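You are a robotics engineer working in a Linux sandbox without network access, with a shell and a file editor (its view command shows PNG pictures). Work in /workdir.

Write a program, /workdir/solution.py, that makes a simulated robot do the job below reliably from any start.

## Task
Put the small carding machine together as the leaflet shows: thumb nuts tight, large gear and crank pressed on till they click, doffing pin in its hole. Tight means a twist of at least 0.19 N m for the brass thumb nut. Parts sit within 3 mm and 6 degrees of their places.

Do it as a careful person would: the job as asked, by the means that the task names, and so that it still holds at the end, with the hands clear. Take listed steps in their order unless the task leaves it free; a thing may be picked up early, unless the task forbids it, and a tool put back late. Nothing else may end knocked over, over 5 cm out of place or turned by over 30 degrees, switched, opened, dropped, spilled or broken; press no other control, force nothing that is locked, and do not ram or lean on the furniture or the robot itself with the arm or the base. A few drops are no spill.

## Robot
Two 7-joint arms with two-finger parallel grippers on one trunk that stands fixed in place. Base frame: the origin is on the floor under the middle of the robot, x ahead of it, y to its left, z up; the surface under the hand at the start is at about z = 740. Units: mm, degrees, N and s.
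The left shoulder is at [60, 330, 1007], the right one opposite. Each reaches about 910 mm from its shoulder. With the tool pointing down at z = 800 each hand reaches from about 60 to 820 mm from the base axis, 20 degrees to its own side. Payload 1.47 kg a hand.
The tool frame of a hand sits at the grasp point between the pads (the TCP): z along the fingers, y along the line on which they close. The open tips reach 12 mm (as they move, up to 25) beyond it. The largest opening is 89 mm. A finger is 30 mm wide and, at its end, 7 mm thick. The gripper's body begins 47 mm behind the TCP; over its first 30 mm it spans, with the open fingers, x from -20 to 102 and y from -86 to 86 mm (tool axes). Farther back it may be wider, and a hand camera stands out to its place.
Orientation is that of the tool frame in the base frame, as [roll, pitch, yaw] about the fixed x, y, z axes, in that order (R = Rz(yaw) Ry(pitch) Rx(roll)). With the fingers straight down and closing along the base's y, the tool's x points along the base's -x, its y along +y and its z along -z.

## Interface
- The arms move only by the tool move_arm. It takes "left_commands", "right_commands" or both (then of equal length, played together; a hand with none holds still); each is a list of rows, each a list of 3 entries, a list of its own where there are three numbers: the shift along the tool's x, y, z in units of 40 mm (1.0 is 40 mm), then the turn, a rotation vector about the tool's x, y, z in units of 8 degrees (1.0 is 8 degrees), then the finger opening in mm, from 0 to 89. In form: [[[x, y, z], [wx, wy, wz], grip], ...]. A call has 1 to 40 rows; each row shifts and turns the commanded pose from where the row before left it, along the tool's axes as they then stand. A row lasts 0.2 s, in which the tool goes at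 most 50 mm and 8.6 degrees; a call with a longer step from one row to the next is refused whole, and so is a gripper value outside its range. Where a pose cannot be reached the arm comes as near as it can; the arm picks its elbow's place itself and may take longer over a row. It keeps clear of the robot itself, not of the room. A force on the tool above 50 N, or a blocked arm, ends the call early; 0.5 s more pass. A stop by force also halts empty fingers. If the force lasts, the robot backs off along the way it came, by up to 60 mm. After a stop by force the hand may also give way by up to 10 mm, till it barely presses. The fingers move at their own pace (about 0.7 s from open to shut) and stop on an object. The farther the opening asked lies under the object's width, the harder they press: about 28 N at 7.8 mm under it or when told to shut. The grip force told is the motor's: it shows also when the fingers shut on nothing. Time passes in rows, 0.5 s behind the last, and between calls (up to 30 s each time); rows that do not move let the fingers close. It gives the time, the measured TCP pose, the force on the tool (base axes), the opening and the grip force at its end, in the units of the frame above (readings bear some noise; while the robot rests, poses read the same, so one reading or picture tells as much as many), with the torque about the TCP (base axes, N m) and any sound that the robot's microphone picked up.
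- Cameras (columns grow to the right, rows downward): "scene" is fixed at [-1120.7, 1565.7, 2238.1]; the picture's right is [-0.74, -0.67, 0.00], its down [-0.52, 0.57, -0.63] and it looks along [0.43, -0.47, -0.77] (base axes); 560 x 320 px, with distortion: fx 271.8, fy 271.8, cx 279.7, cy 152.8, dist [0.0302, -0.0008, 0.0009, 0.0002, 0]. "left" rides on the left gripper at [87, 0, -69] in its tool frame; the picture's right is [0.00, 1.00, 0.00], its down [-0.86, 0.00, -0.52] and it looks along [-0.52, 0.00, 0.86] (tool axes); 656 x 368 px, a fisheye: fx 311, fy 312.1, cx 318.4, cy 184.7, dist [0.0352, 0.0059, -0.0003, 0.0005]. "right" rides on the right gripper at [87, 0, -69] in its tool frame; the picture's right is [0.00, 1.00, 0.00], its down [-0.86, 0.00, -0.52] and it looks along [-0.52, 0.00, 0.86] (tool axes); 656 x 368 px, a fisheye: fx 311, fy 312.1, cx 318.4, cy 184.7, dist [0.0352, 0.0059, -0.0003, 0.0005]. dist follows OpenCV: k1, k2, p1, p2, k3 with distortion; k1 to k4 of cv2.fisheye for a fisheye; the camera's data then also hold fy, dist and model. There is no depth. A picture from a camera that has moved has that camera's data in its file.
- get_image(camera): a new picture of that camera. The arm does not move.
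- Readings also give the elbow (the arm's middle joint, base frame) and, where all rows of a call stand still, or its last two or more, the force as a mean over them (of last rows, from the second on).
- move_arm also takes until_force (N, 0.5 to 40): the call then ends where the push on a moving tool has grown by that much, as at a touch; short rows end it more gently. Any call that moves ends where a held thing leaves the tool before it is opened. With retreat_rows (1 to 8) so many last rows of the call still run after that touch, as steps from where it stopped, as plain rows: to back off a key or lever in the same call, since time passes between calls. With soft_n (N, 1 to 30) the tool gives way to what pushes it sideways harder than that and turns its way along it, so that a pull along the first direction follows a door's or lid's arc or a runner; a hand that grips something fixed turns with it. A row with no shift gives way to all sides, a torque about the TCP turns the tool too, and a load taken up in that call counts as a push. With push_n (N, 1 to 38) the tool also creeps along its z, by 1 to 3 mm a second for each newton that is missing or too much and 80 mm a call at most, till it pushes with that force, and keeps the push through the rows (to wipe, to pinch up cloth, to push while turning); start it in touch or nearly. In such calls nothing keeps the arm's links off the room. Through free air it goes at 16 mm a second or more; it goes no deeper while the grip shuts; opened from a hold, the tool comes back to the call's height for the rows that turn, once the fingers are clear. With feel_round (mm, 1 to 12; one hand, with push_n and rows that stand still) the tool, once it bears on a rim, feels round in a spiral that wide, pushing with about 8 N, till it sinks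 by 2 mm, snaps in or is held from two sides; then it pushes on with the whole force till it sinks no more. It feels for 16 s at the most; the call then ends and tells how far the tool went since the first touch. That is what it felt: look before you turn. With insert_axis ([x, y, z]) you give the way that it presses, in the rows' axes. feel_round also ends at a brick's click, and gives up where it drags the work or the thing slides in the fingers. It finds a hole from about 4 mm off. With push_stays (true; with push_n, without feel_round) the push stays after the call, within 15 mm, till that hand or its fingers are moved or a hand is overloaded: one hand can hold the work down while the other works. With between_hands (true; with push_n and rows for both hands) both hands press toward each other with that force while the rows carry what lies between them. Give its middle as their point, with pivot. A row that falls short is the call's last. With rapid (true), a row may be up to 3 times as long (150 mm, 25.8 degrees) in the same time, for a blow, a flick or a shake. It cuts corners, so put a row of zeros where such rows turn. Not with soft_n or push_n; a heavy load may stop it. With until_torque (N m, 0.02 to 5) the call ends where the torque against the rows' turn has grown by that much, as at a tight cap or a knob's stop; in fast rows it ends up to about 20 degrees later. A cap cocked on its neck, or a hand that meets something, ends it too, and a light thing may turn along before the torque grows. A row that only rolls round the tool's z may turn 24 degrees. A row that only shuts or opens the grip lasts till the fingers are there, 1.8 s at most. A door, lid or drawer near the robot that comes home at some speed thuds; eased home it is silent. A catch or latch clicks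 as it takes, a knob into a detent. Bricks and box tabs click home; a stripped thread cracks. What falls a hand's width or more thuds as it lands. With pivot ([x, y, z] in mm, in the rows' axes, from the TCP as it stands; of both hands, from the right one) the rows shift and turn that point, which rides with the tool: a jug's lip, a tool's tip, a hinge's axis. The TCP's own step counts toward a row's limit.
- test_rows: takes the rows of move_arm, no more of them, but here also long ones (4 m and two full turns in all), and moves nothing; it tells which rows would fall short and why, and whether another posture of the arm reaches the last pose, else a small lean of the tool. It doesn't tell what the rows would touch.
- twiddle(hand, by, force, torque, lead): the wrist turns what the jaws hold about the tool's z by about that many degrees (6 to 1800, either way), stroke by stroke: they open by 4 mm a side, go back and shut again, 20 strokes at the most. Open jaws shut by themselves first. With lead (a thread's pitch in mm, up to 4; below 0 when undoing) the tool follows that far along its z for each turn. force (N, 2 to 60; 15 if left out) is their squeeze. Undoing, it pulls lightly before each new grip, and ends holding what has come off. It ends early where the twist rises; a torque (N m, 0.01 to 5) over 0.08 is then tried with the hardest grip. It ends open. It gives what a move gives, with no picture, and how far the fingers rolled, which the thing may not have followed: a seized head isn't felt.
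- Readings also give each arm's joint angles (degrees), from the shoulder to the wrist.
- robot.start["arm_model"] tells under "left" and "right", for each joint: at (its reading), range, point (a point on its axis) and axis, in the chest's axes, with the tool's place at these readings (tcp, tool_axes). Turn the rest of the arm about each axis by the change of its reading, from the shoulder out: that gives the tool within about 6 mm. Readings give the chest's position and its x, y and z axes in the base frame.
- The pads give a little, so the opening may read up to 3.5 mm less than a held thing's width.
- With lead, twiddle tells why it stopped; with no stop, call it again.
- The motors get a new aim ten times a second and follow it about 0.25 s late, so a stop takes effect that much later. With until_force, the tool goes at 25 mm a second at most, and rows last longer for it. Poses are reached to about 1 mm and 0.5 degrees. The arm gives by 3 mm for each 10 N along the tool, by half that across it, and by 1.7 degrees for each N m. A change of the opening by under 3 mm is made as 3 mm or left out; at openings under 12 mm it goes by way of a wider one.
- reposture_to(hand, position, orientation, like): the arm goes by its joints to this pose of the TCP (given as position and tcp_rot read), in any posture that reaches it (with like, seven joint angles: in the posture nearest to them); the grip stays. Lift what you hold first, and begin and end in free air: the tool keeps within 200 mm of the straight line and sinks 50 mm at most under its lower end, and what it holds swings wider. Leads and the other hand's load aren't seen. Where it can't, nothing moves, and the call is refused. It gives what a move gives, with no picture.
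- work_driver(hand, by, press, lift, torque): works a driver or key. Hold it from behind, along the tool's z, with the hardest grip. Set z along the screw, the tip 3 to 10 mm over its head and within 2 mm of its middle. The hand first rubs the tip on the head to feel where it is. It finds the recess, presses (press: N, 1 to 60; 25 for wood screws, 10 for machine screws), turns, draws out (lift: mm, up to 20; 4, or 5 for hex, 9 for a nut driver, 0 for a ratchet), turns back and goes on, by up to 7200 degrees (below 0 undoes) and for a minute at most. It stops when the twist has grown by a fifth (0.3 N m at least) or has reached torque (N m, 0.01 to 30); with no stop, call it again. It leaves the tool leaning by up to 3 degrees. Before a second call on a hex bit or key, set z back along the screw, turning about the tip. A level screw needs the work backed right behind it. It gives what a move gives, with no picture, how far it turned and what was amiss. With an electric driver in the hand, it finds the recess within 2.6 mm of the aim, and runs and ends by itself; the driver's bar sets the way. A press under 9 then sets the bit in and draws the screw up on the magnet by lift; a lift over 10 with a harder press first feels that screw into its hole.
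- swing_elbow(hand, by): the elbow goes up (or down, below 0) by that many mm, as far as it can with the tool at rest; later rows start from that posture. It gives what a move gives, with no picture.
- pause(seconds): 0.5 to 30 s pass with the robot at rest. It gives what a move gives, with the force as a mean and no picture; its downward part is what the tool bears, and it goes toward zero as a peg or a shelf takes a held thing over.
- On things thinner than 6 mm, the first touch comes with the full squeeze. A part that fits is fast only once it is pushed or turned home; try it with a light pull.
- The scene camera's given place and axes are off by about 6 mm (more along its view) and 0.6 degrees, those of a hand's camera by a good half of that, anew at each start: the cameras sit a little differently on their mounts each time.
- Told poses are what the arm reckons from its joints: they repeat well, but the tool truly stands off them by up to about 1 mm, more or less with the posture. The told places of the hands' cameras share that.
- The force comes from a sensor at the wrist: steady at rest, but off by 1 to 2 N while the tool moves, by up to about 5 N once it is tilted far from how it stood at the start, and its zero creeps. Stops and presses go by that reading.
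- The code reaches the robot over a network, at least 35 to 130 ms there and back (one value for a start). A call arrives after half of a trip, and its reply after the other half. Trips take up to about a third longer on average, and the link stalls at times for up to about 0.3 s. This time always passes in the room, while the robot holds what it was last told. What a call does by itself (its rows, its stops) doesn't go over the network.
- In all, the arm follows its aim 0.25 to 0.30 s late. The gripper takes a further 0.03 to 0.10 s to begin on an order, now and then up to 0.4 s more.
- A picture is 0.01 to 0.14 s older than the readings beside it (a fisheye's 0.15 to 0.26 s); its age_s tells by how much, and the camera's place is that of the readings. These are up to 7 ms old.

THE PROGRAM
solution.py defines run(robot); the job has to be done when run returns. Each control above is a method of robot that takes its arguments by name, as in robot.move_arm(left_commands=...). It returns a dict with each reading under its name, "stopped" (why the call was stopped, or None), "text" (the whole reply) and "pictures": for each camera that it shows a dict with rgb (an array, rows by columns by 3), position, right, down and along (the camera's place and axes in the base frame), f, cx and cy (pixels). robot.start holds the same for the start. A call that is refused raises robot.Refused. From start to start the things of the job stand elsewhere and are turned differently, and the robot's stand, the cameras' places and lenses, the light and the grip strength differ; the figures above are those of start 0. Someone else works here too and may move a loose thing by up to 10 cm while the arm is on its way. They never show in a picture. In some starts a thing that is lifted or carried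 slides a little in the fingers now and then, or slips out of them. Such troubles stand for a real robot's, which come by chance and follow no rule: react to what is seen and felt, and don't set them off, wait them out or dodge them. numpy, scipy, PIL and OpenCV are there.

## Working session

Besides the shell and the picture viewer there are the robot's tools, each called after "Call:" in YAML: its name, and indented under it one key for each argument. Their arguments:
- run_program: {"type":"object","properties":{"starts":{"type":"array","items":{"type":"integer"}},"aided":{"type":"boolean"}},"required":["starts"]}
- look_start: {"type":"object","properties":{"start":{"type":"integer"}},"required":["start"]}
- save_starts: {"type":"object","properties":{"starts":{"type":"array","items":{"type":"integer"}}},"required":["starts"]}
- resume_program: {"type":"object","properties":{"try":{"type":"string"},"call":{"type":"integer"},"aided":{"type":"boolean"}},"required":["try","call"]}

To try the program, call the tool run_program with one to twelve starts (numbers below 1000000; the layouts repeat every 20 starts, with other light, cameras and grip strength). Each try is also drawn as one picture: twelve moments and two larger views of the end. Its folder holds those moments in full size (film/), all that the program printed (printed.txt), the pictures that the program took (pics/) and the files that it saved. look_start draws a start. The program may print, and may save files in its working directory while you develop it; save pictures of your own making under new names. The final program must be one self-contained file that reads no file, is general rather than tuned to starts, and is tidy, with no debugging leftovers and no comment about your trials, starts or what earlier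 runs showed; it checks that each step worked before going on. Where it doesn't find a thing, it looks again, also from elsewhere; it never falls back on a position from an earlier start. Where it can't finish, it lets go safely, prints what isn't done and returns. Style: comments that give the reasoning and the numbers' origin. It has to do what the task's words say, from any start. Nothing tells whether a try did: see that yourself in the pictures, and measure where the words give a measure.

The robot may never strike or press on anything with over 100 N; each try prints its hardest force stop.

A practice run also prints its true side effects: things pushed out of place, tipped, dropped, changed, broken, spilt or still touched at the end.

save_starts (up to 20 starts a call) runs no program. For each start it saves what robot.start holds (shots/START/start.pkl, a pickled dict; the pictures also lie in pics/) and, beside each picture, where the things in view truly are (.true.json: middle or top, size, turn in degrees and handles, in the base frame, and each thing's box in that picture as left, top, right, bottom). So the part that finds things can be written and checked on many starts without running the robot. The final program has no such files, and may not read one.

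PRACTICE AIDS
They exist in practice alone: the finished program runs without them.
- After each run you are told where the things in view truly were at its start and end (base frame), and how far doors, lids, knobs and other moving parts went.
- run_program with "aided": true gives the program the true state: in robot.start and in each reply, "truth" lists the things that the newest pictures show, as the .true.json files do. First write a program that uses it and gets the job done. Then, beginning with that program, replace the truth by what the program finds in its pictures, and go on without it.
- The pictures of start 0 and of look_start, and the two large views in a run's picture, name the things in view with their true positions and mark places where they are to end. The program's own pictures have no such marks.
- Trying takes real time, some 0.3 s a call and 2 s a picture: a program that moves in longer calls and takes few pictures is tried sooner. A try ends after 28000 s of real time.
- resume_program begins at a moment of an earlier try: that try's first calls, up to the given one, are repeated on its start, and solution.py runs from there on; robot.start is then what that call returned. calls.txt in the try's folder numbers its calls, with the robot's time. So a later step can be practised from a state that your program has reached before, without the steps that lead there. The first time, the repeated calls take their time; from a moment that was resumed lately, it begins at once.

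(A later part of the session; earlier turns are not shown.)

```bash
cd /workdir && cat src/65_looking* src/50_arm*
```

```text
# ----------------------------------------------------------------------------
# Looking: the survey, and closer looks at single things.
# ----------------------------------------------------------------------------

# Views of the left hand, as (x, y, yaw); the right one's are their mirror images. They look from all
# sides, which a camera's calibration needs. Those of a tray are from its middle.
OVERVIEW, OVERVIEW_Z = [(380, 250, 45), (480, 130, 90), (620, 240, 180), (480, 330, 270), (380, 300, 315)], 1130
TRAY_VIEWS = [(-30, 40, 270), (50, 0, 180), (-30, -70, 90), (-70, -20, 40)]
WIDE_HEIGHT, CLOSE_HEIGHT = 210, 70  # of the tool over what is looked at: all of the frame, or one part
TABLE_CORNERS = np.array([(150, -900), (1000, 900)])
GEAR_TRAY = {"drum", "roller", "small gear", "large gear", "crank"}  # packed in the right tray
LIKELY = 0.75  # the share of a kind's sure worth from which a thing is taken to be there


class Inspector(Bench):
    def visit(self, arm, goal, by_feel=False):
        goals, tight = self.route(arm, goal)
        if by_feel or tight:
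            arm.travel(goals, 0.5, until_force=9)
        else:
            heavy = arm.held and arm.load > 2  # near the limit of the pads' friction
            arm.travel(goals, 0.6 if heavy else 1)

    def park(self, arm):
        """High up over its own side, where the other arm can pass below."""
        spot = down(300, 380 * arm.outward, 1250, 180)
        if gap(arm.T, spot)[0] > 10:
            self.visit(arm, spot)

    def engage(self, arm):
        self.park(self.arms[self.arms[0] is arm])

    def view(self, arm, *where):
        self.visit(arm, self.viewpoint(arm, *where))
        return arm.look()

    def views(self, arm, point, height, turns, thing=None):
        """Pictures of a point, with the hand turned by so much from its easiest yaw; the nearest first."""
        easy, pictures = arm.easy_yaw(point), []
        for angle in turns[::-1 if wrap(heading(-arm.T[:3, 0]) - easy) > 0 else 1]:
            pictures.append(self.view(arm, point, easy + angle, height, thing, [picture.eye for picture in pictures]))
        return pictures

    def overview(self, arm):
        pictures = []
        for x, y, yaw in OVERVIEW:
            arm.reposture(down(x, y * arm.outward, OVERVIEW_Z, yaw * arm.outward))
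            arm.rest()
            pictures.append(arm.look())
        arm.reposture(down(360, 330 * arm.outward, OVERVIEW_Z, 180))
        arm.tint = table_tint(pictures)
        for picture in pictures:
            picture.tint = arm.tint
        return pictures

    def survey(self):
        """Find the trays, the frame and the room, calibrate the cameras on them, and find the parts."""
        for arm in self.arms:
            arm.reposture(down(400, 300 * arm.outward, OVERVIEW_Z, 180))
        shots = {arm: self.overview(arm) for arm in self.arms}
        overview = sum(shots.values(), [])
        trays = sorted(search(KINDS["tray"], 2, overview, *TABLE_CORNERS, []), key=lambda tray: -tray.T[1, 3])
        if len(trays) < 2:
            raise Trouble("the trays were not found")
        for arm, tray in zip(self.arms, trays):
            arm.mount = calibrate(shots[arm], [tray], [], 1)
        frames = search(KINDS["frame"], 1, overview, *TABLE_CORNERS, trays)
        if not frames:
            raise Trouble("the frame was not found")
        self.frame, self.trays, self.things = frames[0], trays, frames + trays
        self.room = Room(overview, self.things)
        for arm, tray in zip(self.arms, trays):
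            self.engage(arm)
            shots[arm] += [self.view(arm, self.frame.T[:3, 3], 270 * arm.outward, 270)] + self.tray_views(arm, tray)
            for searches in 1, 0:
                arm.mount = calibrate(shots[arm], [tray, self.frame], self.things, searches)
            self.frame_known_to = arm
        self.find_parts(shots)

    def tray_views(self, arm, tray):
        return [self.view(arm, tray.T[:3, 3] + (x, y * arm.outward, 0), yaw * arm.outward, WIDE_HEIGHT)
                for x, y, yaw in TRAY_VIEWS]

    def find_parts(self, shots):
        """Find all loose parts anew in each arm's pictures: round the tray they were packed in, else anywhere."""
        self.things = [thing for thing in self.things if thing.seat is not None or thing in (self.frame, *self.trays)]
        for everywhere in False, True:
            for name, kind in KINDS.items():
                count = kind.count - sum(thing.kind is kind for thing in self.things)
                if count:
                    side = name in GEAR_TRAY
                    pictures, middle = shots[self.arms[side]], self.trays[side].T[:2, 3]
                    where = (sum(shots.values(), []), self.room.low, self.room.high) if everywhere else (
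                        pictures, middle - 260, middle + 260)
                    self.things += [thing for thing in search(kind, count, *where, self.things)
                                    if thing.worth > LIKELY * kind.sure]

    def survey_again(self, kind):
        """Look everywhere once more, for want of a thing of this kind."""
        shots = {}
        for arm, tray in zip(self.arms, self.trays):
            self.engage(arm)
            self.visit(arm, down(400, 300 * arm.outward, OVERVIEW_Z, 180))
            shots[arm] = (self.overview(arm) + self.views(arm, self.frame.T[:3, 3], WIDE_HEIGHT, (-85, 85))
                          + self.tray_views(arm, tray))
        self.fit_frame(self.arms[1], shots[self.arms[1]])
        self.find_parts(shots)
        if not self.loose(kind.name):
            self.things += [thing for thing in ransack(kind, sum(shots.values(), []), self.room.low, self.room.high, self.things)
                            if thing.worth > LIKELY * kind.sure]
        for thing in self.loose(kind.name):
            thing.upset = True

    def fit_frame(self, arm, pictures):
        """Fit the frame where it was; else search it round there, and at last allow for its lying on
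        something. What is built in hides part of it, and so tells its two ends apart. Tells whether it was found."""
        def fit_from(T, slack):
            self.move_frame(T)
            for _ in range(2):
                self.move_frame(fit(FRAME, frame.T, pictures, np.array(slack), others=others))
            return worth(frame.kind, frame.T, pictures, others), frame.T

        frame, others, before, flat = self.frame, self.others(self.frame), self.frame.T, (5, 5, 0, 0, 0, 2)
        best = fit_from(before, flat)
        guessed = candidates(frame.kind, np.eye(4), pictures, before[:2, 3] - 150, before[:2, 3] + 150, self.trays, [0])
        for _ in range(30):
            if best[0] < frame.kind.sure + 0.04 and (guess := next(guessed, None)):
                best = max(best, fit_from(guess.T, flat), key=lambda pair: pair[0])
        frame.worth, T = best if best[0] > frame.kind.sure else fit_from(best[1], (5, 5, 6, 2, 2, 2))
        found = frame.worth > frame.kind.sure
        self.move_frame(T if found else before)
        self.frame_known_to = arm if found else None
        return found

    def sight_frame(self, arm):
        """The arms' told poses differ by up to 2 mm, so each finds the frame for itself. Opposite
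        views cancel what error is left in the camera's place."""
        if self.frame_known_to is not arm:
            self.engage(arm)
            pictures = self.views(arm, self.frame.T[:3, 3], WIDE_HEIGHT, (-85, 85))
            if not self.fit_frame(arm, pictures) and not self.fit_frame(
                    arm, pictures + self.views(arm, self.frame.T[:3, 3], 330, (-110, 0, 110))):
                raise Trouble("the frame was not found")

    def refit(self, thing, pictures, around=0):
        """Fit a loose thing where it was; if that is in doubt, search it so far round there. Tells
        whether it was found."""
        def plain():
            return any(best.worth > kind.sure and angle_between(best.T[2, :3], kind.rests[0][2, :3]) < 15 for best in found)

        kind, others, middle = thing.kind, self.others(thing), thing.middle[:2]
        T = settle(kind, thing.T, pictures, others)
        found = [Thing(kind.shape, T, kind, worth(kind, T, pictures, others))]
        if around:
            where = pictures, middle - around, middle + around, others
            found *= possible(found[0], others)
            if not plain():
                found = search(kind, 1, *where, found)
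            if thing.upset or not plain():
                found = ransack(kind, *where, found)
        if not found or found[0].worth < LIKELY * kind.sure:
            return False
        thing.T, thing.worth = kind.levelled(found[0].T), found[0].worth
        return True

    def look_round(self, arm, thing):
        """Seek a thing that has been moved or has fallen; tells whether it was found."""
        self.sight_frame(arm)
        thing.upset = True
        return self.refit(thing, self.views(arm, thing.middle * (1, 1, 0) + TABLE * Z, WIDE_HEIGHT, (-100, 0, 100)), 170)

    def examine(self, arm, thing):
        """Close pictures that show a thing where it is now known to lie; none if it is gone."""
        for _ in range(2):
            middle = thing.middle
            pictures = self.views(arm, middle, CLOSE_HEIGHT + thing.top - middle[2] + 0.3 * thing.shape.radius, (-35, 35), thing)
            if self.refit(thing, pictures, 30):
                return pictures
            if not self.look_round(arm, thing):
                break
        return None
# ----------------------------------------------------------------------------
# The arms.
# ----------------------------------------------------------------------------

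# From robot.start["arm_model"]: the links' lengths and how far each is bent off its own axis,
# and the wrist joint's place behind the TCP and beside the tool's axis.
UPPER_ARM, UPPER_BEND, FOREARM, FOREARM_BEND = 297.7, np.radians(10.2), 351.2, np.radians(12.7)
HAND_LENGTH, WRIST_OFFSET = 247.0, 76.0

SINK_STEP = 15  # mm a row downward: a stop comes 0.25 s late, and the arm is as stiff as 3 N/mm
STAGE = 16  # degrees of a joint in one move by the joints; the tool then keeps within 6 mm of a straight line

Posture = collections.namedtuple("Posture", "joints elbow wrist reach")


class Trouble(Exception):
    """A step did not go as it should."""


class Arm:
    def __init__(self, robot, side):
        self.robot, self.side = robot, side
        self.outward = 1 if side == "left" else -1
        self.shoulder = np.array([60.0, 330.0 * self.outward, 1007.0])
        self.tint = None
        self.grip = 89.0
        self.held = None  # the thing in the fingers,
        self.hold = None  # its pose in the tool frame,
        self.grasp = None  # how it was taken,
        self.origin = None  # where the tool was then,
        self.load = 0.0  # its weight,
        self.way_out = Z  # and the direction that frees it
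        self.snapped = False  # whether it has been heard to click home
        self.read(robot.start)
        camera = robot.start["pictures"][side]
        axes = Rotation.from_matrix(np.transpose([camera["right"], camera["down"], camera["along"]])).as_matrix()
        self.mount = inverse(self.T) @ pose(camera["position"], axes)

    def read(self, reply):
        def reading(name):
            return reply[f"{self.side}_{name}"]
        self.T = pose(reading("position"), Rotation.from_euler("xyz", reading("tcp_rot"), degrees=True).as_matrix())
        self.force, self.torque = np.array(reading("ft_force")), np.array(reading("wrist_torque"))
        self.width, self.squeeze = reading("width"), reading("grip_force")
        self.joints = np.array(reading("joint angles"))
        self.snapped |= bool(re.search("heard.*(snap|click)", reply.get("text", "")))
        if self.held:
            self.held.T = self.T @ self.hold
        return reply["stopped"]

    def posture(self, T):
        """The posture for a tool pose, or for an array of them, with the elbow upright over the line
        from shoulder to wrist. The wrist's offset depends on where the forearm comes from, hence
        the few rounds."""
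        x, z, tcp = T[..., :3, 0], T[..., :3, 2], T[..., :3, 3]
        offset = unit(np.cross(z, np.cross(tcp - self.shoulder + 300 * Z * z[..., 2:], z)))
        for _ in range(5):
            wrist = tcp - HAND_LENGTH * z - WRIST_OFFSET * offset
            way = wrist - self.shoulder
            reach = np.linalg.norm(way, axis=-1)
            span, slope = np.clip(reach, 150, UPPER_ARM + FOREARM - 1), np.arccos(way[..., 2] / reach)
            upper = slope - np.arccos((span ** 2 + UPPER_ARM ** 2 - FOREARM ** 2) / (2 * span * UPPER_ARM))
            fore = slope + np.arccos((span ** 2 + FOREARM ** 2 - UPPER_ARM ** 2) / (2 * span * FOREARM)) + FOREARM_BEND
            out = unit(way * (1, 1, 0))
            upper_axis, fore_axis = (out * np.sin(a)[..., None] + Z * np.cos(a)[..., None] for a in (upper, fore))
            hinge = unit(np.cross(fore_axis, z))
            offset = np.cross(z, hinge)
        q = np.stack([heading(out), np.degrees(upper - UPPER_BEND), 0 * upper, np.degrees(fore - upper + UPPER_BEND),
                      angle_about(fore_axis, np.cross(Z, out), hinge), angle_between(fore_axis, z),
                      angle_about(z, offset, x)], -1)
        q[..., ::2] *= -self.outward
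        return Posture(q, self.shoulder + UPPER_ARM * upper_axis, wrist, reach)

    def axes_at(self, q):
        """The tool's orientation at these joint angles."""
        signed = np.where(np.arange(7) % 2, q, -self.outward * np.asarray(q)) + (0, 0, 0, 0, 0, 0, 180)
        return functools.reduce(np.matmul, map(turn, (Z, Y, Z, Y, Z, Y, Z), signed))[:3, :3]

    def path(self, A, B, step, spin):
        """Poses from A to B, at most step and spin apart. Large turns go the way round that the
        last joint allows."""
        distance, angle = gap(A, B)
        a, b = self.posture(np.array([A, B])).joints
        if abs(a[6] - b[6]) > 120 and angle > 15:
            half = pose((A[:3, 3] + B[:3, 3]) / 2, self.axes_at((a + b) / 2))
            return self.path(A, half, step, spin) + self.path(half, B, step, spin)
        count = 1 + int(max(distance / step, angle / spin, (A[2, 3] - B[2, 3]) / SINK_STEP))
        return [between(A, B, (k + 1) / count) for k in range(count)]

    def rows_through(self, poses):
        steps = [inverse(A) @ B for A, B in zip([self.T, *poses], poses)]
        return [[(D[:3, 3] / 40).tolist(), (rotation_vector(D) / 8).tolist(), self.grip] for D in steps]

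    def still(self, count=1):
        return [[[0, 0, 0], [0, 0, 0], self.grip]] * count

    def play(self, rows, **options):
        """Run the rows; gives the reason if they were stopped."""
        for first in range(0, len(rows), 40):
            stopped = self.read(self.robot.move_arm(**{f"{self.side}_commands": rows[first:first + 40]}, **options))
            if stopped:
                return stopped
        return None

    def move(self, goal, step, spin=8, **options):
        """The last row is one of rest."""
        return self.play(self.rows_through(self.path(self.T, goal, step, spin) + [goal]), **options)

    def check_move(self, stopped):
        if stopped:
            raise Trouble(f"the {self.side} arm did not get through: {stopped}")
        if self.held:
            self.check_grip()

    def go(self, goal, step=45, spin=8, **options):
        """A short move through free air. Rows add up small errors, so it may need a second go."""
        self.check_move(self.move(goal, step, spin, **options))
        if 2 < gap(self.T, goal)[0] < 15:
            self.check_move(self.move(goal, step, spin, **options))
        self.check_move(np.greater(gap(self.T, goal), (4, 3)).any() and "out of reach")

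    def reposture(self, T, joints=None):
        """Go to T by the joints, so as to arrive with these angles, or else with the elbow upright."""
        angles = Rotation.from_matrix(T[:3, :3]).as_euler("xyz", degrees=True)
        joints = self.posture(T).joints if joints is None else joints
        self.check_move(self.read(self.robot.reposture_to(
            hand=self.side, position=T[:3, 3].tolist(), orientation=angles.tolist(), like=joints.tolist())))

    def stages(self, goal, twist):
        """Poses on the way to the goal, each with joint angles that bring the elbow nearer to upright. From
        one to the next, the last joint turns by up to twist."""
        poses = self.path(self.T, goal, 15, 4)
        upright = self.posture(np.array([self.T, *poses])).joints
        joints = upright + np.linspace(1, 0, len(upright))[:, None] * wrap(self.joints - upright[0])
        done = np.cumsum((np.abs(np.diff(joints, axis=0)) / np.r_[[STAGE] * 6, twist]).max(1))
        ends = np.searchsorted(done, np.linspace(0, done[-1], int(done[-1]) + 2)[1:-1])
        return [(poses[k], joints[k + 1]) for k in sorted({*ends, len(poses) - 1})]

    def travel(self, goals, pace=1, **options):
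        """A long move through free air. In rows the arm lets its elbow wander, as far as to the wall, so
        they serve only for straight up and down, or in short stages for a slower pace."""
        for goal in goals:
            start, end = self.posture(np.array([self.T, goal])).joints
            if np.abs(end - start)[::2].max() < 8:
                self.go(goal, 45 * pace, 8 * pace, **options)
                continue
            for T, joints in self.stages(goal, 180 if pace == 1 else 45):
                if pace < 1:
                    self.check_move(self.move(T, 45 * pace, 8 * pace, **options))
                try:
                    self.reposture(T, joints)
                except self.robot.Refused:
                    self.go(T, 45 * pace, 8 * pace, **options)
            if goal is goals[-1]:
                self.jaws(self.grip)

    def back_off(self, by):
        """After a push the arm's aim lies some way beyond its pose, so the first go may fall short."""
        goal = moved(self.T, by)
        self.move(goal, 12)
        if gap(self.T, goal)[0] > 2:
            self.go(goal, 12)

    def creep(self, goal, force=4, step=3):
        """Move gently till the goal or a touch; tells whether it touched."""
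        return bool(self.move(goal, step, 2, until_force=force))

    @property
    def empty(self):
        """Whether the fingers have closed past what they took. The pads give by up to 3.5 mm."""
        return self.width < max((1 - self.grasp.give) * self.grasp.width - 3.5, 1)

    def check_grip(self):
        if self.empty:
            raise Trouble(f"the {self.held.kind.name} has left the fingers")

    def jaws(self, width):
        self.grip = float(np.clip(width, 0, 89))
        self.play(self.still(2))

    def rest(self):
        """Let the tool come to rest, as a picture is up to 0.26 s older than the readings."""
        self.read(self.robot.pause(seconds=0.5))

    def look(self):
        data = self.robot.get_image(camera=self.side)["pictures"][self.side]
        return Picture(data, self.T, self.width, self.mount, self.tint)

    def limbs(self, tools):
        """Points along the forearm and the hand, for an array of tool poses."""
        _, elbow, wrist, _ = self.posture(tools)
        share = np.linspace(0, 1, 6)[:, None, None]
        return np.concatenate([elbow + share * (wrist - elbow), tools[:, :3, 3] - share * HAND_LENGTH * tools[:, :3, 2]])

    def easy_yaw(self, point):
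        """The yaw of a hand that points down at this point with its last joint in the middle."""
        return heading(self.shoulder - point)
```

```bash
cd /workdir && cat dev/debug.py dev/build.py dev/par.sh tmp/p.py tmp/r.py tmp/m.py tmp/lr.py tmp/lr3.py; cat dev/k.sh dev/l.sh
```

```text
# ---- development only ----
import pickle as _pk, base64 as _b64, time as _time, zlib as _zl, traceback as _tb
_LOG=open('log.txt','w'); _PICS=open('pics.stream','wb'); _N=[globals().get('_N0',0)]; _NP=[0]; _JOB=[]; _T0=_time.time()
def _f(x):
    if isinstance(x,np.ndarray) and x.shape==(4,4): return f'<{np.round(x[:3,3],1).tolist()} hx{heading(x[:3,0]):.1f} z{np.round(x[:3,2],3).tolist()}>'
    if isinstance(x,(np.ndarray,float,np.floating)): return np.round(x,2).tolist()
    if isinstance(x,(list,tuple)) and x and isinstance(x[0],(float,np.floating)): return np.round(x,2).tolist()
    return x
def log(*a): print(' '.join(str(_f(x)) for x in a).replace(', ',','),file=_LOG,flush=True)
class _Spy:
    def __init__(s,robot):
        s._r=robot; s.start=robot.start; s.Refused=robot.Refused
        if _STATE: s.start=dict(robot.pause(seconds=0.5)); _N[0]+=1; s.start['pictures']={k:dict(right=X,down=Y,along=Z,position=X) for k in('left','right')}
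    def __getattr__(s,name):
        def call(**k):
            _N[0]+=1
            try: r=getattr(s._r,name)(**k)
            except s.Refused as e: log(f'  #{_N[0]} {name} REFUSED',e); raise
            side=k.get('hand') or k.get('camera') or ('right' if 'right_commands' in k and 'left_commands' not in k else 'left' if 'left_commands' in k else getattr(s,'_side') if '_side' in s.__dict__ else 'left')
            s._side=side
            opts={a:(len(b) if 'commands' in a else _f(b)) for a,b in k.items() if a not in('hand','camera','position','orientation','like','insert_axis')}
            extra=[l for l in r['text'].split('\n') if l and not l.startswith(('left_','right_','chest','t:','stops so far')) and 'joints allow' not in l]
            if name in('get_image',): log(f'  #{_N[0]} image {side} P{_NP[0]}',r.get(side+'_position'))
            elif side+'_position' in r: log(f'  #{_N[0]} t{r["t"]:.0f} {side[0]} {name[:5]}',*[f'{a[:7]}={b}' for a,b in opts.items()],r[side+'_position'],r[side+'_tcp_rot'],'F',r[side+'_ft_force'],'M',r[side+'_wrist_torque'],'w',r[side+'_width'],r[side+'_grip_force'],'q',[round(q) for q in r[side+'_joint angles']],'ely',round(r[side+'_elbow'][1]),*[e.replace('stopped in row','STOP').replace('the force on the tool changed by as much as was asked; the commanded pose now lies on the row','touch').replace("'s line, as far along as the tool got",'')[:260] for e in extra])
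            else: log(f'  #{_N[0]} {name}',*extra)
            if 'left_commands' in k and 'right_commands' in k: log('        r',r['right_position'],r['right_tcp_rot'],'F',r['right_ft_force'],'M',r['right_wrist_torque'],'w',r['right_width'],'q',[round(q) for q in r['right_joint angles']],'ely',round(r['right_elbow'][1]))
            return r
        return call
def _spylook(s):
    data=s.robot.get_image(camera=s.side)['pictures'][s.side]; c=dict(data); c['rgb']=cv2.imencode('.png',data['rgb'])[1]; j=_JOB[0]
    c.update(tcp=(s.T[:3,3],s.T[:3,:3]),hand=s.side,width=s.width,v2=1,mount=s.mount,tint=s.tint,call=_N[0],things=[(t.kind.name,t.T,t.seat is not None) for t in j.things],held=j.things.index(s.held) if s.held in j.things else None)
    _pk.dump(c,_PICS); _PICS.flush(); p=Picture(data,s.T,s.width,s.mount,s.tint); p.number=_NP[0]; _NP[0]+=1
    return p
Arm.look=_spylook
def checkpoint(job,step):
    st=dict(things=[(t.kind.name,t.T,t.seat,t.worth) for t in job.things],room=job.room.__dict__,known=job.frame_known_to and job.frame_known_to.side,
        arms={a.side:dict(mount=a.mount,grip=a.grip,tint=a.tint) for a in job.arms},step=step,call=_N[0])
    _pk.dump(st,open(f'state_{_N[0]}.pkl','wb')); log(f'== STEP {step} {"frame" if step==0 else "end" if step>len(SEATS) else SEATS[step-1].name} call {_N[0]} real {_time.time()-_T0:.0f} cpu {_time.process_time():.0f}')
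def restore(job,st):
    job.things=[]
    for n,T,seat,w in st['things']: t=Thing(KINDS[n].shape,T,KINDS[n],w); t.seat=seat; job.things.append(t)
    job.frame,job.trays=job.things[0],job.things[1:3]; job.room=Room.__new__(Room); job.room.__dict__.update(st['room'])
    for a in job.arms:
        a.__dict__.update(st['arms'][a.side])
        if a.mount[0,3]<50: a.mount=pose((87,0,-69),Rotation.from_euler('xyz',(-31.13,0,90),degrees=True).as_matrix())@a.mount
    job.frame_known_to={a.side:a for a in job.arms}.get(st['known']); return st['step']
def _trace(cls,name,after,before=None):
    f=getattr(cls,name)
    def g(s,*a,**k):
        b=before(s,*a) if before else None; r=f(s,*a,**k); after(s,r,b,*a); return r
    setattr(cls,name,g)
def _d(A,B): return np.r_[A[:3,3]-B[:3,3],rotation_vector(A@inverse(B))].round(1)
_trace(Inspector,'refit',lambda s,r,b,t,P,*a: log('refit',t.kind.name,r,t.T,'by',_d(t.T,b),'w',t.worth,[worth(t.kind,t.T,[p],s.others(t)) for p in P]),lambda s,t,*a:t.T)
_trace(Inspector,'fit_frame',lambda s,r,b,arm,P: log('frame',arm.side,r,s.frame.T,'by',_d(s.frame.T,b),'w',s.frame.worth),lambda s,*a:s.frame.T)
_trace(Inspector,'find_parts',lambda s,r,b,*a: [log('found',t.kind.name,t.T,t.worth) for t in s.things if t.seat is None]+[log('mount',a.mount[:3,3],Rotation.from_matrix(a.mount[:3,:3]).as_euler('xyz',degrees=True)) for a in s.arms]+[log('room',s.room.low,s.room.high,s.room.foot.min())])
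def _hold(s,r,b,arm):
    D=arm.hold@inverse(b); p=[0,0,finger_tip(arm.width)-5]; bl=r.blinds.pop(); ag=[agreement(arm.held.shape,arm.T@h,[r],within=2) for h in (b,arm.hold)]; r.blinds.append(bl)
    log('hold',arm.held.kind.name,apply(D,p)-p,rotation_vector(D),'agree',ag,'frame',agreement(FRAME,s.frame.T,[r],s.others(s.frame)))
_trace(Assembler,'check_hold',_hold,lambda s,arm:arm.hold)
_trace(Assembler,'fetch',lambda s,r,b,seat: log('fetched',seat.name,r.arm.side,'final',r.grasp.final,'tilt',tilt_of(r.arm.T),'goal',r.goal))
_ins=Assembler.insert
def _insert(s,seat,move):
    arm=move.arm; rd=arm.read; last=[None]
    def read(reply):
        r=rd(reply)
        if arm.held:
            d=_d(inverse(s.frame.T)@arm.held.T,inverse(s.frame.T)@move.goal)
            if np.linalg.norm(d[:3])<seat.lead+12: log('     rel',d)
        return r
    arm.read=read
    try: return _ins(s,seat,move)
    finally: del arm.read
Assembler.insert=_insert
_conf=Assembler.inspect
def _confirm(s,seat):
    global worth
    w=worth; t=s.placed[0]
    def spy(k,T,P,o,*_):
        v=w(k,T,P,o)
        if k is t.kind: log('confirm',k.name,_d(inverse(s.frame.T)@T,t.seat),'w',v)
        return v
    worth=spy
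    try: return _conf(s,seat)
    finally: worth=w
Assembler.inspect=_confirm
_print=print
def print(*a,**k):
    if 'file' in k: return _print(*a,**k)
    log('!!',*a)
    if '_DROP' not in globals() or 'Trying' not in str(a[0]): _print(f'#{_N[0]}',*[str(x).replace('Trying again, as the ','')[:90] for x in a])
_RNG=np.random.default_rng(); _DROPPED=set()
def _drops():
    tr=Arm.travel
    def travel(s,goals,pace=1,**o):
        t=s.held
        if t and not o and t.seat is None and t.kind.name!='frame' and id(t) not in _DROPPED:
            _DROPPED.add(id(t))
            if _RNG.random()<_DROP.get(t.kind.name,_DROP['']):
                P=[(n,T) for n,(A,B) in enumerate(zip([s.T,*goals],goals)) for T in s.path(A,B,45,8)]; k=int(_RNG.integers(0,len(P))); a=max(k-3,0)
                if a: tr(s,goals[:P[a][0]]+[P[a][1]],pace)
                R=s.rows_through(([T for n,T in P]+[P[-1][1]]*3)[a+(a>0):k+3])
                for r in R[-3:]: r[2]=min(89,s.width+14)
                s.play(R); s.rest(); log('!! DROP',t.kind.name,t.T,'in frame',apply(inverse(_JOB[0].frame.T),t.middle)); s.jaws(0)
                raise Trouble('dropped '+t.kind.name)
        return tr(s,goals,pace,**o)
    Arm.travel=travel
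def run(robot):
    if '_DROP' in globals(): _drops()
    robot=_Spy(robot); job=Assembler(robot); _JOB.append(job)
    steps=[job.place_frame]+[functools.partial(job.build,seat) for seat in SEATS]; k=0
    try:
        if _STATE: k=restore(job,_pk.loads(_zl.decompress(_b64.b64decode(_STATE))))
        else: job.survey()
        while k<min(len(steps),globals().get('_UNTIL',99)):
            checkpoint(job,k)
            try: job.attempt(steps[k])
            except Trouble as e:
                if '_DROP' not in globals() or k<10: raise
                print('SKIPPED step',k,e); job.recover()
            k+=1
        checkpoint(job,k); print('done',k)
        for a in job.arms: job.park(a)
    except (Trouble,robot.Refused) as e: print('STOPPED at step',k,e)
    except Exception: log(_tb.format_exc()); print('CRASH',_tb.format_exc()[-140:])
"""build.py [--final] [--from RUNDIR CALL] extra.py..."""
import sys,glob,pickle,base64,zlib,os
os.chdir('/workdir'); a=sys.argv[1:]
src=''.join(open(f).read().rstrip('\n')+'\n\n\n' for f in sorted(glob.glob('src/*.py')))
if a[:1]==['--final']: out=src.rstrip('\n')+'\n'
else:
    out=src
    if a[:1]==['--from']:
        d=glob.glob(f'runs/{a[1]}*')[0]
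        out+=f"_N0={a[2]}\n_STATE='{base64.b64encode(zlib.compress(open(f'{d}/state_{a[2]}.pkl','rb').read())).decode()}'\n"; a=a[3:]
    else: out+='_STATE=None\n'
    if a[:1]==['--until']: out+=f'_UNTIL={a[1]}\n'; a=a[2:]
    out+=open('dev/debug.py').read()+''.join(open(f).read() for f in a)
compile(out,'s','exec'); open('solution.py','w').write(out); print(len(out.split('\n')),'lines')
#!/bin/bash
# par.sh script : runs it on the 20 layouts, two at a time
export OMP_NUM_THREADS=1 OPENBLAS_NUM_THREADS=1
python3 $1 0 1 2 3 4 5 6 7 8 9 > tmp/o1 2>&1 & python3 $1 10 11 12 13 14 15 16 17 18 19 > tmp/o2 2>&1; wait; cat tmp/o1 tmp/o2
exec(open('dev/lib.py').read())
import time,types
def bench(i,place=True):
    st=pickle.load(open(f'shots/{i}/start.pkl','rb')); b=Assembler(types.SimpleNamespace(start=st)); c=pickle.load(open(f'tmp/full{i}.pkl','rb'))
    for a in b.arms: a.T=down(300,380*a.outward,1250,180)
    b.things=[Thing(KINDS[k].shape,KINDS[k].levelled(T),KINDS[k],w) for k,T,w in c['things']]; b.frame=b.things[0]; b.trays=b.things[1:3]
    b.room=Room.__new__(Room); b.room.__dict__.update(c['room'])
    if place: b.frame.T=b.frame_place()
    return b
if __name__=='__main__' and len(sys.argv)>1:
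  for i in map(int,sys.argv[1:]):
    b=bench(i,False); out=[]; t0=time.time()
    G=b.frame_place(); out.append(f'{b.frame.T[:2,3].round()} {heading(b.frame.T[:3,0]):.0f}>{G[:2,3].round()} {heading(G[:3,0]):.0f}')
    if not np.less(gap(G,b.frame.T),(15,6)).all():
        try: b.plan_carry(G)
        except Trouble: out.append('NOCARRY')
    b.frame.T=G
    for seat in SEATS:
        plans=[(b.plan_direct(t,seat),t) for t in b.loose(seat.name)]
        (m,c),t=min(plans,key=lambda p:p[0][1])
        for k in range(3):
            t1=time.time(); m,c=b.plan_next(t,seat)
            if m and m.grasp.final: out.append(f'{seat.name[:2]}{m.arm.side[0]}{c:.0f}' if c>4.5 or k or (m.arm.side=='right')!=(seat.name[:2] in 'drrosmlacr') else '.'); break
            out.append(f'{seat.name[:2].upper()}[t{angle_between(t.T[2,:3],t.kind.rests[0][2,:3]):.0f}'+(f' {m.arm.side[0]}{c:.0f} {tilt_of(t.T@m.grasp.T):.0f}>{tilt_of(m.goal@m.grasp.put):.0f} {m.goal[0,3]:.0f},{m.goal[1,3]:.0f}' if m else ' NONE')+f' {time.time()-t1:.0f}s]')
            if not m: break
            t.T=m.goal
        t.seat=seat.T; b.move_frame(b.frame.T)
    print(i,' '.join(out).replace('. ','.'),round(time.time()-t0),flush=True)
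# every kind in every rest on a free spot: is there a chain of moves?
import sys; A=sys.argv[1:]; sys.argv=sys.argv[:1]
exec(open('tmp/p.py').read().split("if __name__")[0])
i=int(A[0]); b=bench(i); done=set(); rng=np.random.default_rng(i)
for seat in SEATS:
    t=b.loose(seat.name)[0]
    if seat.name not in done and (len(A)<2 or seat.name[:2] in A[1:]):
        done.add(seat.name); k=t.kind; T0=t.T
        for n,R in enumerate(k.rests):
            side=seat.name in GEAR_TRAY
            G=b.free_places(t,R); G=[g for g in G if (g[1,3]<b.frame.T[1,3])==side] or G
            t.T=G[rng.integers(len(G))]; t.T=moved(t.T,Z*(4 if seat.name in('drum','roller') else 0)); out=[]
            for _ in range(4):
                t1=time.time(); m,c=b.plan_next(t,seat)
                out.append((f'{m.arm.side[0]}{c:.0f} {tilt_of(t.T@m.grasp.T):.0f}>{tilt_of(m.goal@m.grasp.put):.0f}' if m else 'NONE')+f'({time.time()-t1:.0f}s)')
                if not m or m.grasp.final: break
                t.T=m.goal
            print(f'{seat.name}{n}:{angle_between(R[2,:3],k.rests[0][2,:3]):.0f}',' '.join(out),end=' | ',flush=True); t.T=T0
        print()
    t.seat=seat.T; b.move_frame(b.frame.T)
# planner on random dropped poses
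import sys; A=sys.argv[1:]; sys.argv=sys.argv[:1]
exec(open('tmp/p.py').read().split("if __name__")[0])
ONLY=os.environ.get('K','').split(); PARK=lambda a:down(300,380*a.outward,1250,180)
def chain(b,t,seat):
    out=[]
    for _ in range(5):
        m,c=b.plan_next(t,seat)
        if not m: m=b.plan_rescue(t); c=-1
        if not m and hasattr(b,'plan_drag'):
            d=b.plan_drag(t)
            if d: out.append('drag'); t.T=moved(t.T,d[-1]); continue
        if not m: return out+['NONE']
        out.append(f'{m.arm.side[0]}{c:.0f}'); a=m.arm; a.grip=m.opening; a.width=m.opening
        try:
            b.route(a,t.T@m.grasp.T@shift(0,0,-STANDOFF))
            a.T=moved(t.T@m.grasp.T,35*Z); a.held,a.hold,a.width=t,inverse(m.grasp.T if m.grasp.square is None else m.grasp.square),m.grasp.width
            b.route(a,moved(m.goal@m.grasp.put,b.frame.T[:3,:3]@seat.way*(seat.lead-seat.stop+HOVER) if m.grasp.final else 35*Z))
        except Trouble: return out+['NOWAY'+('held' if a.held else '')]
        finally: a.held=None; a.T=PARK(a); a.width=89
        if m.grasp.final: return out
        t.T=m.goal
    return out+['LOOP']
def cases(i):
    b=bench(i); D=pickle.load(open(f'tmp/drops{i}.pkl','rb'))
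    for n,seat in enumerate(SEATS):
        t=b.loose(seat.name)[0]
        for j,(m,T) in enumerate(D):
            if m==n: t.T=T; yield b,j,t,seat
        t.seat=seat.T; b.move_frame(b.frame.T)
if __name__=='__main__':
  for i in map(int,A):
    for b,j,t,seat in cases(i):
        if ONLY and seat.name[:2] not in ONLY: continue
        if os.environ.get('F') and f' {i}/{j} ' not in open(os.environ['F']).read(): continue
        T=t.T; f=apply(inverse(b.frame.T),t.middle); t1=time.time(); near=min(b.others(t),key=lambda o:clearance(t.shape,t.T,[o],30)+5*(o.shape is TRAY))
        d=f'{i}/{j} {seat.name.replace(" ","")} at {t.middle.round().astype(int)} f {f.round().astype(int)} up {T[2,:3].round(2)} {near.kind.name} {clearance(t.shape,t.T,[near],30):.0f}'
        r=chain(b,t,seat); print('BAD' if r[-1][:2] in('NO','LO') else 'ok',' '.join(d.split()),r,f'{time.time()-t1:.0f}s',flush=True)
# replay every refit with a search (look_round: 3 pictures) from the logs of a run
exec(open('dev/lib.py').read())
import re,time
def cases(run):
    out=[]; ps=[]
    for l in open(glob.glob(f'runs/{run}*')[0]+'/log.txt'):
        m=re.match(r'  #(\d+) image \w+ P(\d+)',l)
        if m: ps.append(int(m[2]))
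        m=re.match(r'refit (.*) (True|False) <\[(.*?)\] .* by \[(.*?)\] w ([\d.]+) \[(.*)\]',l)
        if m:
            n=len(m[6].split(',')); P=ps[-n:]; at=np.array(m[3].split(','),float)-np.array(m[4].split(','),float)[:3]
            out.append((P,m[1],m[2]=='True',at,float(m[5])))
    return out
def setup(S,ps,name,at):
    P=[topic(S[p]) for p in ps]; b=Inspector.__new__(Inspector); b.things=[]
    for n,T,s in S[ps[-1]]['things']: b.things.append(Thing(KINDS[n].shape,T,KINDS[n])); b.things[-1].seat=np.eye(4) if s else None
    b.frame=b.things[0]; t=min((t for t in b.things if t.kind.name==name),key=lambda t:np.linalg.norm(t.T[:3,3]-at)); return b,t,P
if __name__=='__main__':
  res=[]
  for run in sys.argv[2:]:
    S=stream(run)
    for ps,name,ok,at,w in cases(run):
        if len(ps)!=3 or abs(S[ps[0]]['tcp'][0][2]-S[ps[-1]]['tcp'][0][2])>75 or S[ps[-1]]['tcp'][0][2]<940: continue
        b,t,P=setup(S,ps,name,at); t0=time.time(); k=ps[-1]+1
        old=[T for n,T,s in S[min(k,len(S)-1)]['things'] if n==name]
        t.upset=True; r=b.refit(t,P,170); d=min([t.kind.deviation(T,t.T) for T in old],default=(0,0))
        print(run,ps[0],name,ok,round(w,2),'->',r,round(t.worth,2),'differs',np.round(d),t.middle.round(),t.T[2,:3].round(1),f'{time.time()-t0:.0f}s',flush=True)
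        res.append((run,ps,name,at,r,t.T,d)); pickle.dump(res,open(f'tmp/lr{sys.argv[1]}.pkl','wb'))
src=open('tmp/lr.py').read().split("if __name__")[0]; exec(src)
S=stream('025_start121'); ps,name,ok,at,w=next(c for c in cases('025_start121') if c[0][0]==76)
b,t,P=setup(S,ps,name,at); b.trays=b.things[1:3]
for x in b.things:
    if x.seat is not None: x.seat=inverse(b.frame.T)@x.T
F=b.frame.T; print(b.fit_frame(None,P),b.frame.worth,gap(F,b.frame.T))
k=t.kind; O=b.others(t); t.upset=True; r=b.refit(t,P,170); print(r,t.worth,t.middle,t.T[:3,2])
sheet([overlay(p,[(k.shape,t.T)],others=O,size=330) for p in P],'tmp/a.png',3)
#!/bin/bash
# k.sh RUN FROM TO : key lines only
W=${W:-150} /workdir/dev/l.sh $1 $2 $3 1 | grep -E '^!!|^refit|^hold|^confirm|==|^fetched|image|STOP|^frame|^note' | sed -e 's/ M \[[^]]*\]//' -e 's/ q \[.*STOP/ STOP/' | awk '/ image /{p=p" "$4; c=$1; next} {if(p!="")printf "(%s%s) ",c,p; p=""; print}'
#!/bin/bash
# l.sh RUN FROM TO : log lines between two call numbers, compact
f=$(ls -d /workdir/runs/$1*|head -1)/log.txt
awk -v a=$2 -v b=$3 '{ if (match($0,/^  #[0-9]+/)) n=substr($0,4,RLENGTH-3)+0; if (n>=a && n<=b) print }' $f | sed -e 's/move_ [a-z_]*=/mv/' -e 's/; the commanded pose is now the measured one//' -e 's/ (\(left\|right\) hand)//' -e 's/\.0\b//g' | if [ -z "$4" ]; then sed -e 's/ M \[[^]]*\]//' -e 's/ ely -*[0-9]*//' | grep -v ' image '; else cat; fi | cut -c1-${W:-230}
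```

```bash
cd /workdir && time dev/par.sh tmp/p.py
```

```text
0 [530.-68.] -17>[490. 40.] 15 .....DR[t0 NONE 2s] .............. 15
1 [516.101.] 49>[530.140.] -5 .....drr11 ......NU[t20 l9 7>15 450,595 16s] nul0 ..CR[t0 r9 0>0 426,-85 2s] crr3 .... 33
2 [553.  4.] -34>[500.  0.] -5 .....DR[t0 r24 35>35 703,128 4s] drl8 .............. 19
3 [434.  3.] -162>[415.-10.] 0 .....DR[t0 r40 50>50 438,-487 1s] drl32 .........crr5 .... 16
4 [ 534.-183.] 7>[510.-60.] -5 ..blr4 ..DR[t0 r34 50>50 644,-295 1s] drl25 ......nur6 ...por3 ... 15
5 [528. 85.] -89>[525.140.] -5 ...BL[t0 l6 0>0 395,590 4s] bll0 .drr11 ......NU[t43 l19 21>45 395,590 7s] nul0 ..CR[t89 r29 3>0 419,-118 7s] CR[t90 l19 30>50 407,-111 8s] crr3 .... 42
6 [495.-62.] -179>[460.  0.] 5 ...BL[t0 l8 0>0 440,450 2s] bll0 .drl27 ......nur11 ....... 30
7 [482. 31.] -27>[482. 31.] -27 ...BL[t0 l6 0>0 540,175 2s] bll0 .drr6 .........crr6 .... 18
8 [463. 38.] -88>[430.  0.] 10 .....DR[t0 r30 35>35 364,185 5s] drl10 ......nur14 ....... 22
9 [ 603.-133.] -24>[550.-40.] 0 .....DR[t0 r32 50>50 674,-260 1s] drl23 ......NU[t44 r23 16>30 500,-220 21s] nur1 ....... 35
10 [507. -6.] -170>[515.130.] -5 ...BL[t7 l6 7>0 415,545 1s] bll0 .drr11 ......NU[t46 l13 1>45 635,-35 2s] nul0 ..CR[t90 r23 15>65 616,-43 9s] crr3 .... 34
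11 [484. 39.] -45>[455.  0.] 5 .....DR[t0 NONE 6s] ..RA[t23 l10 5>20 515,545 4s] ral0 ........... 29
12 [576.-98.] 18>[550.-40.] 0 blr2 ....DR[t0 r29 50>50 707,-187 2s] drl20 .....NU[t49 l15 64>15 500,380 11s] nul0 NU[t48 l21 18>30 540,-220 18s] nur1 ....... 42
13 [543. 14.] 1>[510. 10.] 0 ...blr5 .DR[t0 r24 50>50 657,-137 2s] drl15 .....NU[t25 l9 14>15 470,450 12s] nul0 NU[t90 r21 60>30 530,-170 9s] nur0 ....... 33
14 [495.-57.] -19>[475. 20.] 15 .....DR[t0 r23 50>50 622,-97 1s] drl14 ......NU[t23 l11 7>30 395,490 3s] nul0 ....... 21
15 [477.-10.] -178>[455. 10.] 5 .....drl23 .....nur17 NU[t28 l11 8>30 475,545 7s] nul0 ....... 33
16 [ 589.-103.] -120>[ 589.-103.] -120 .BL[t0 l5 0>0 500,55 1s] blr0 .BL[t0 l8 0>0 500,55 3s] blr0 .drr7 ..RA[t1 r26 45>30 720,-185 1s] rar1 .nur5 NU[t0 l7 0>0 500,55 3s] nur2 NU[t90 r26 60>30 500,55 3s] nur0 ....por7 BR[t0 l6 0>0 621,-50 0s] brr0 . 19
17 [514. 83.] 10>[530.140.] -5 .....drr11 ......NU[t34 l16 11>45 400,595 5s] nul0 ....... 18
18 [ 504.-118.] 140>[470.-30.] 5 .....DR[t0 NONE 1s] .............. 23
19 [462.131.] -161>[435. 30.] -5 .....drl21 .............. 21
real	4m33.368s
user	8m31.725s
sys	0m3.671s
```

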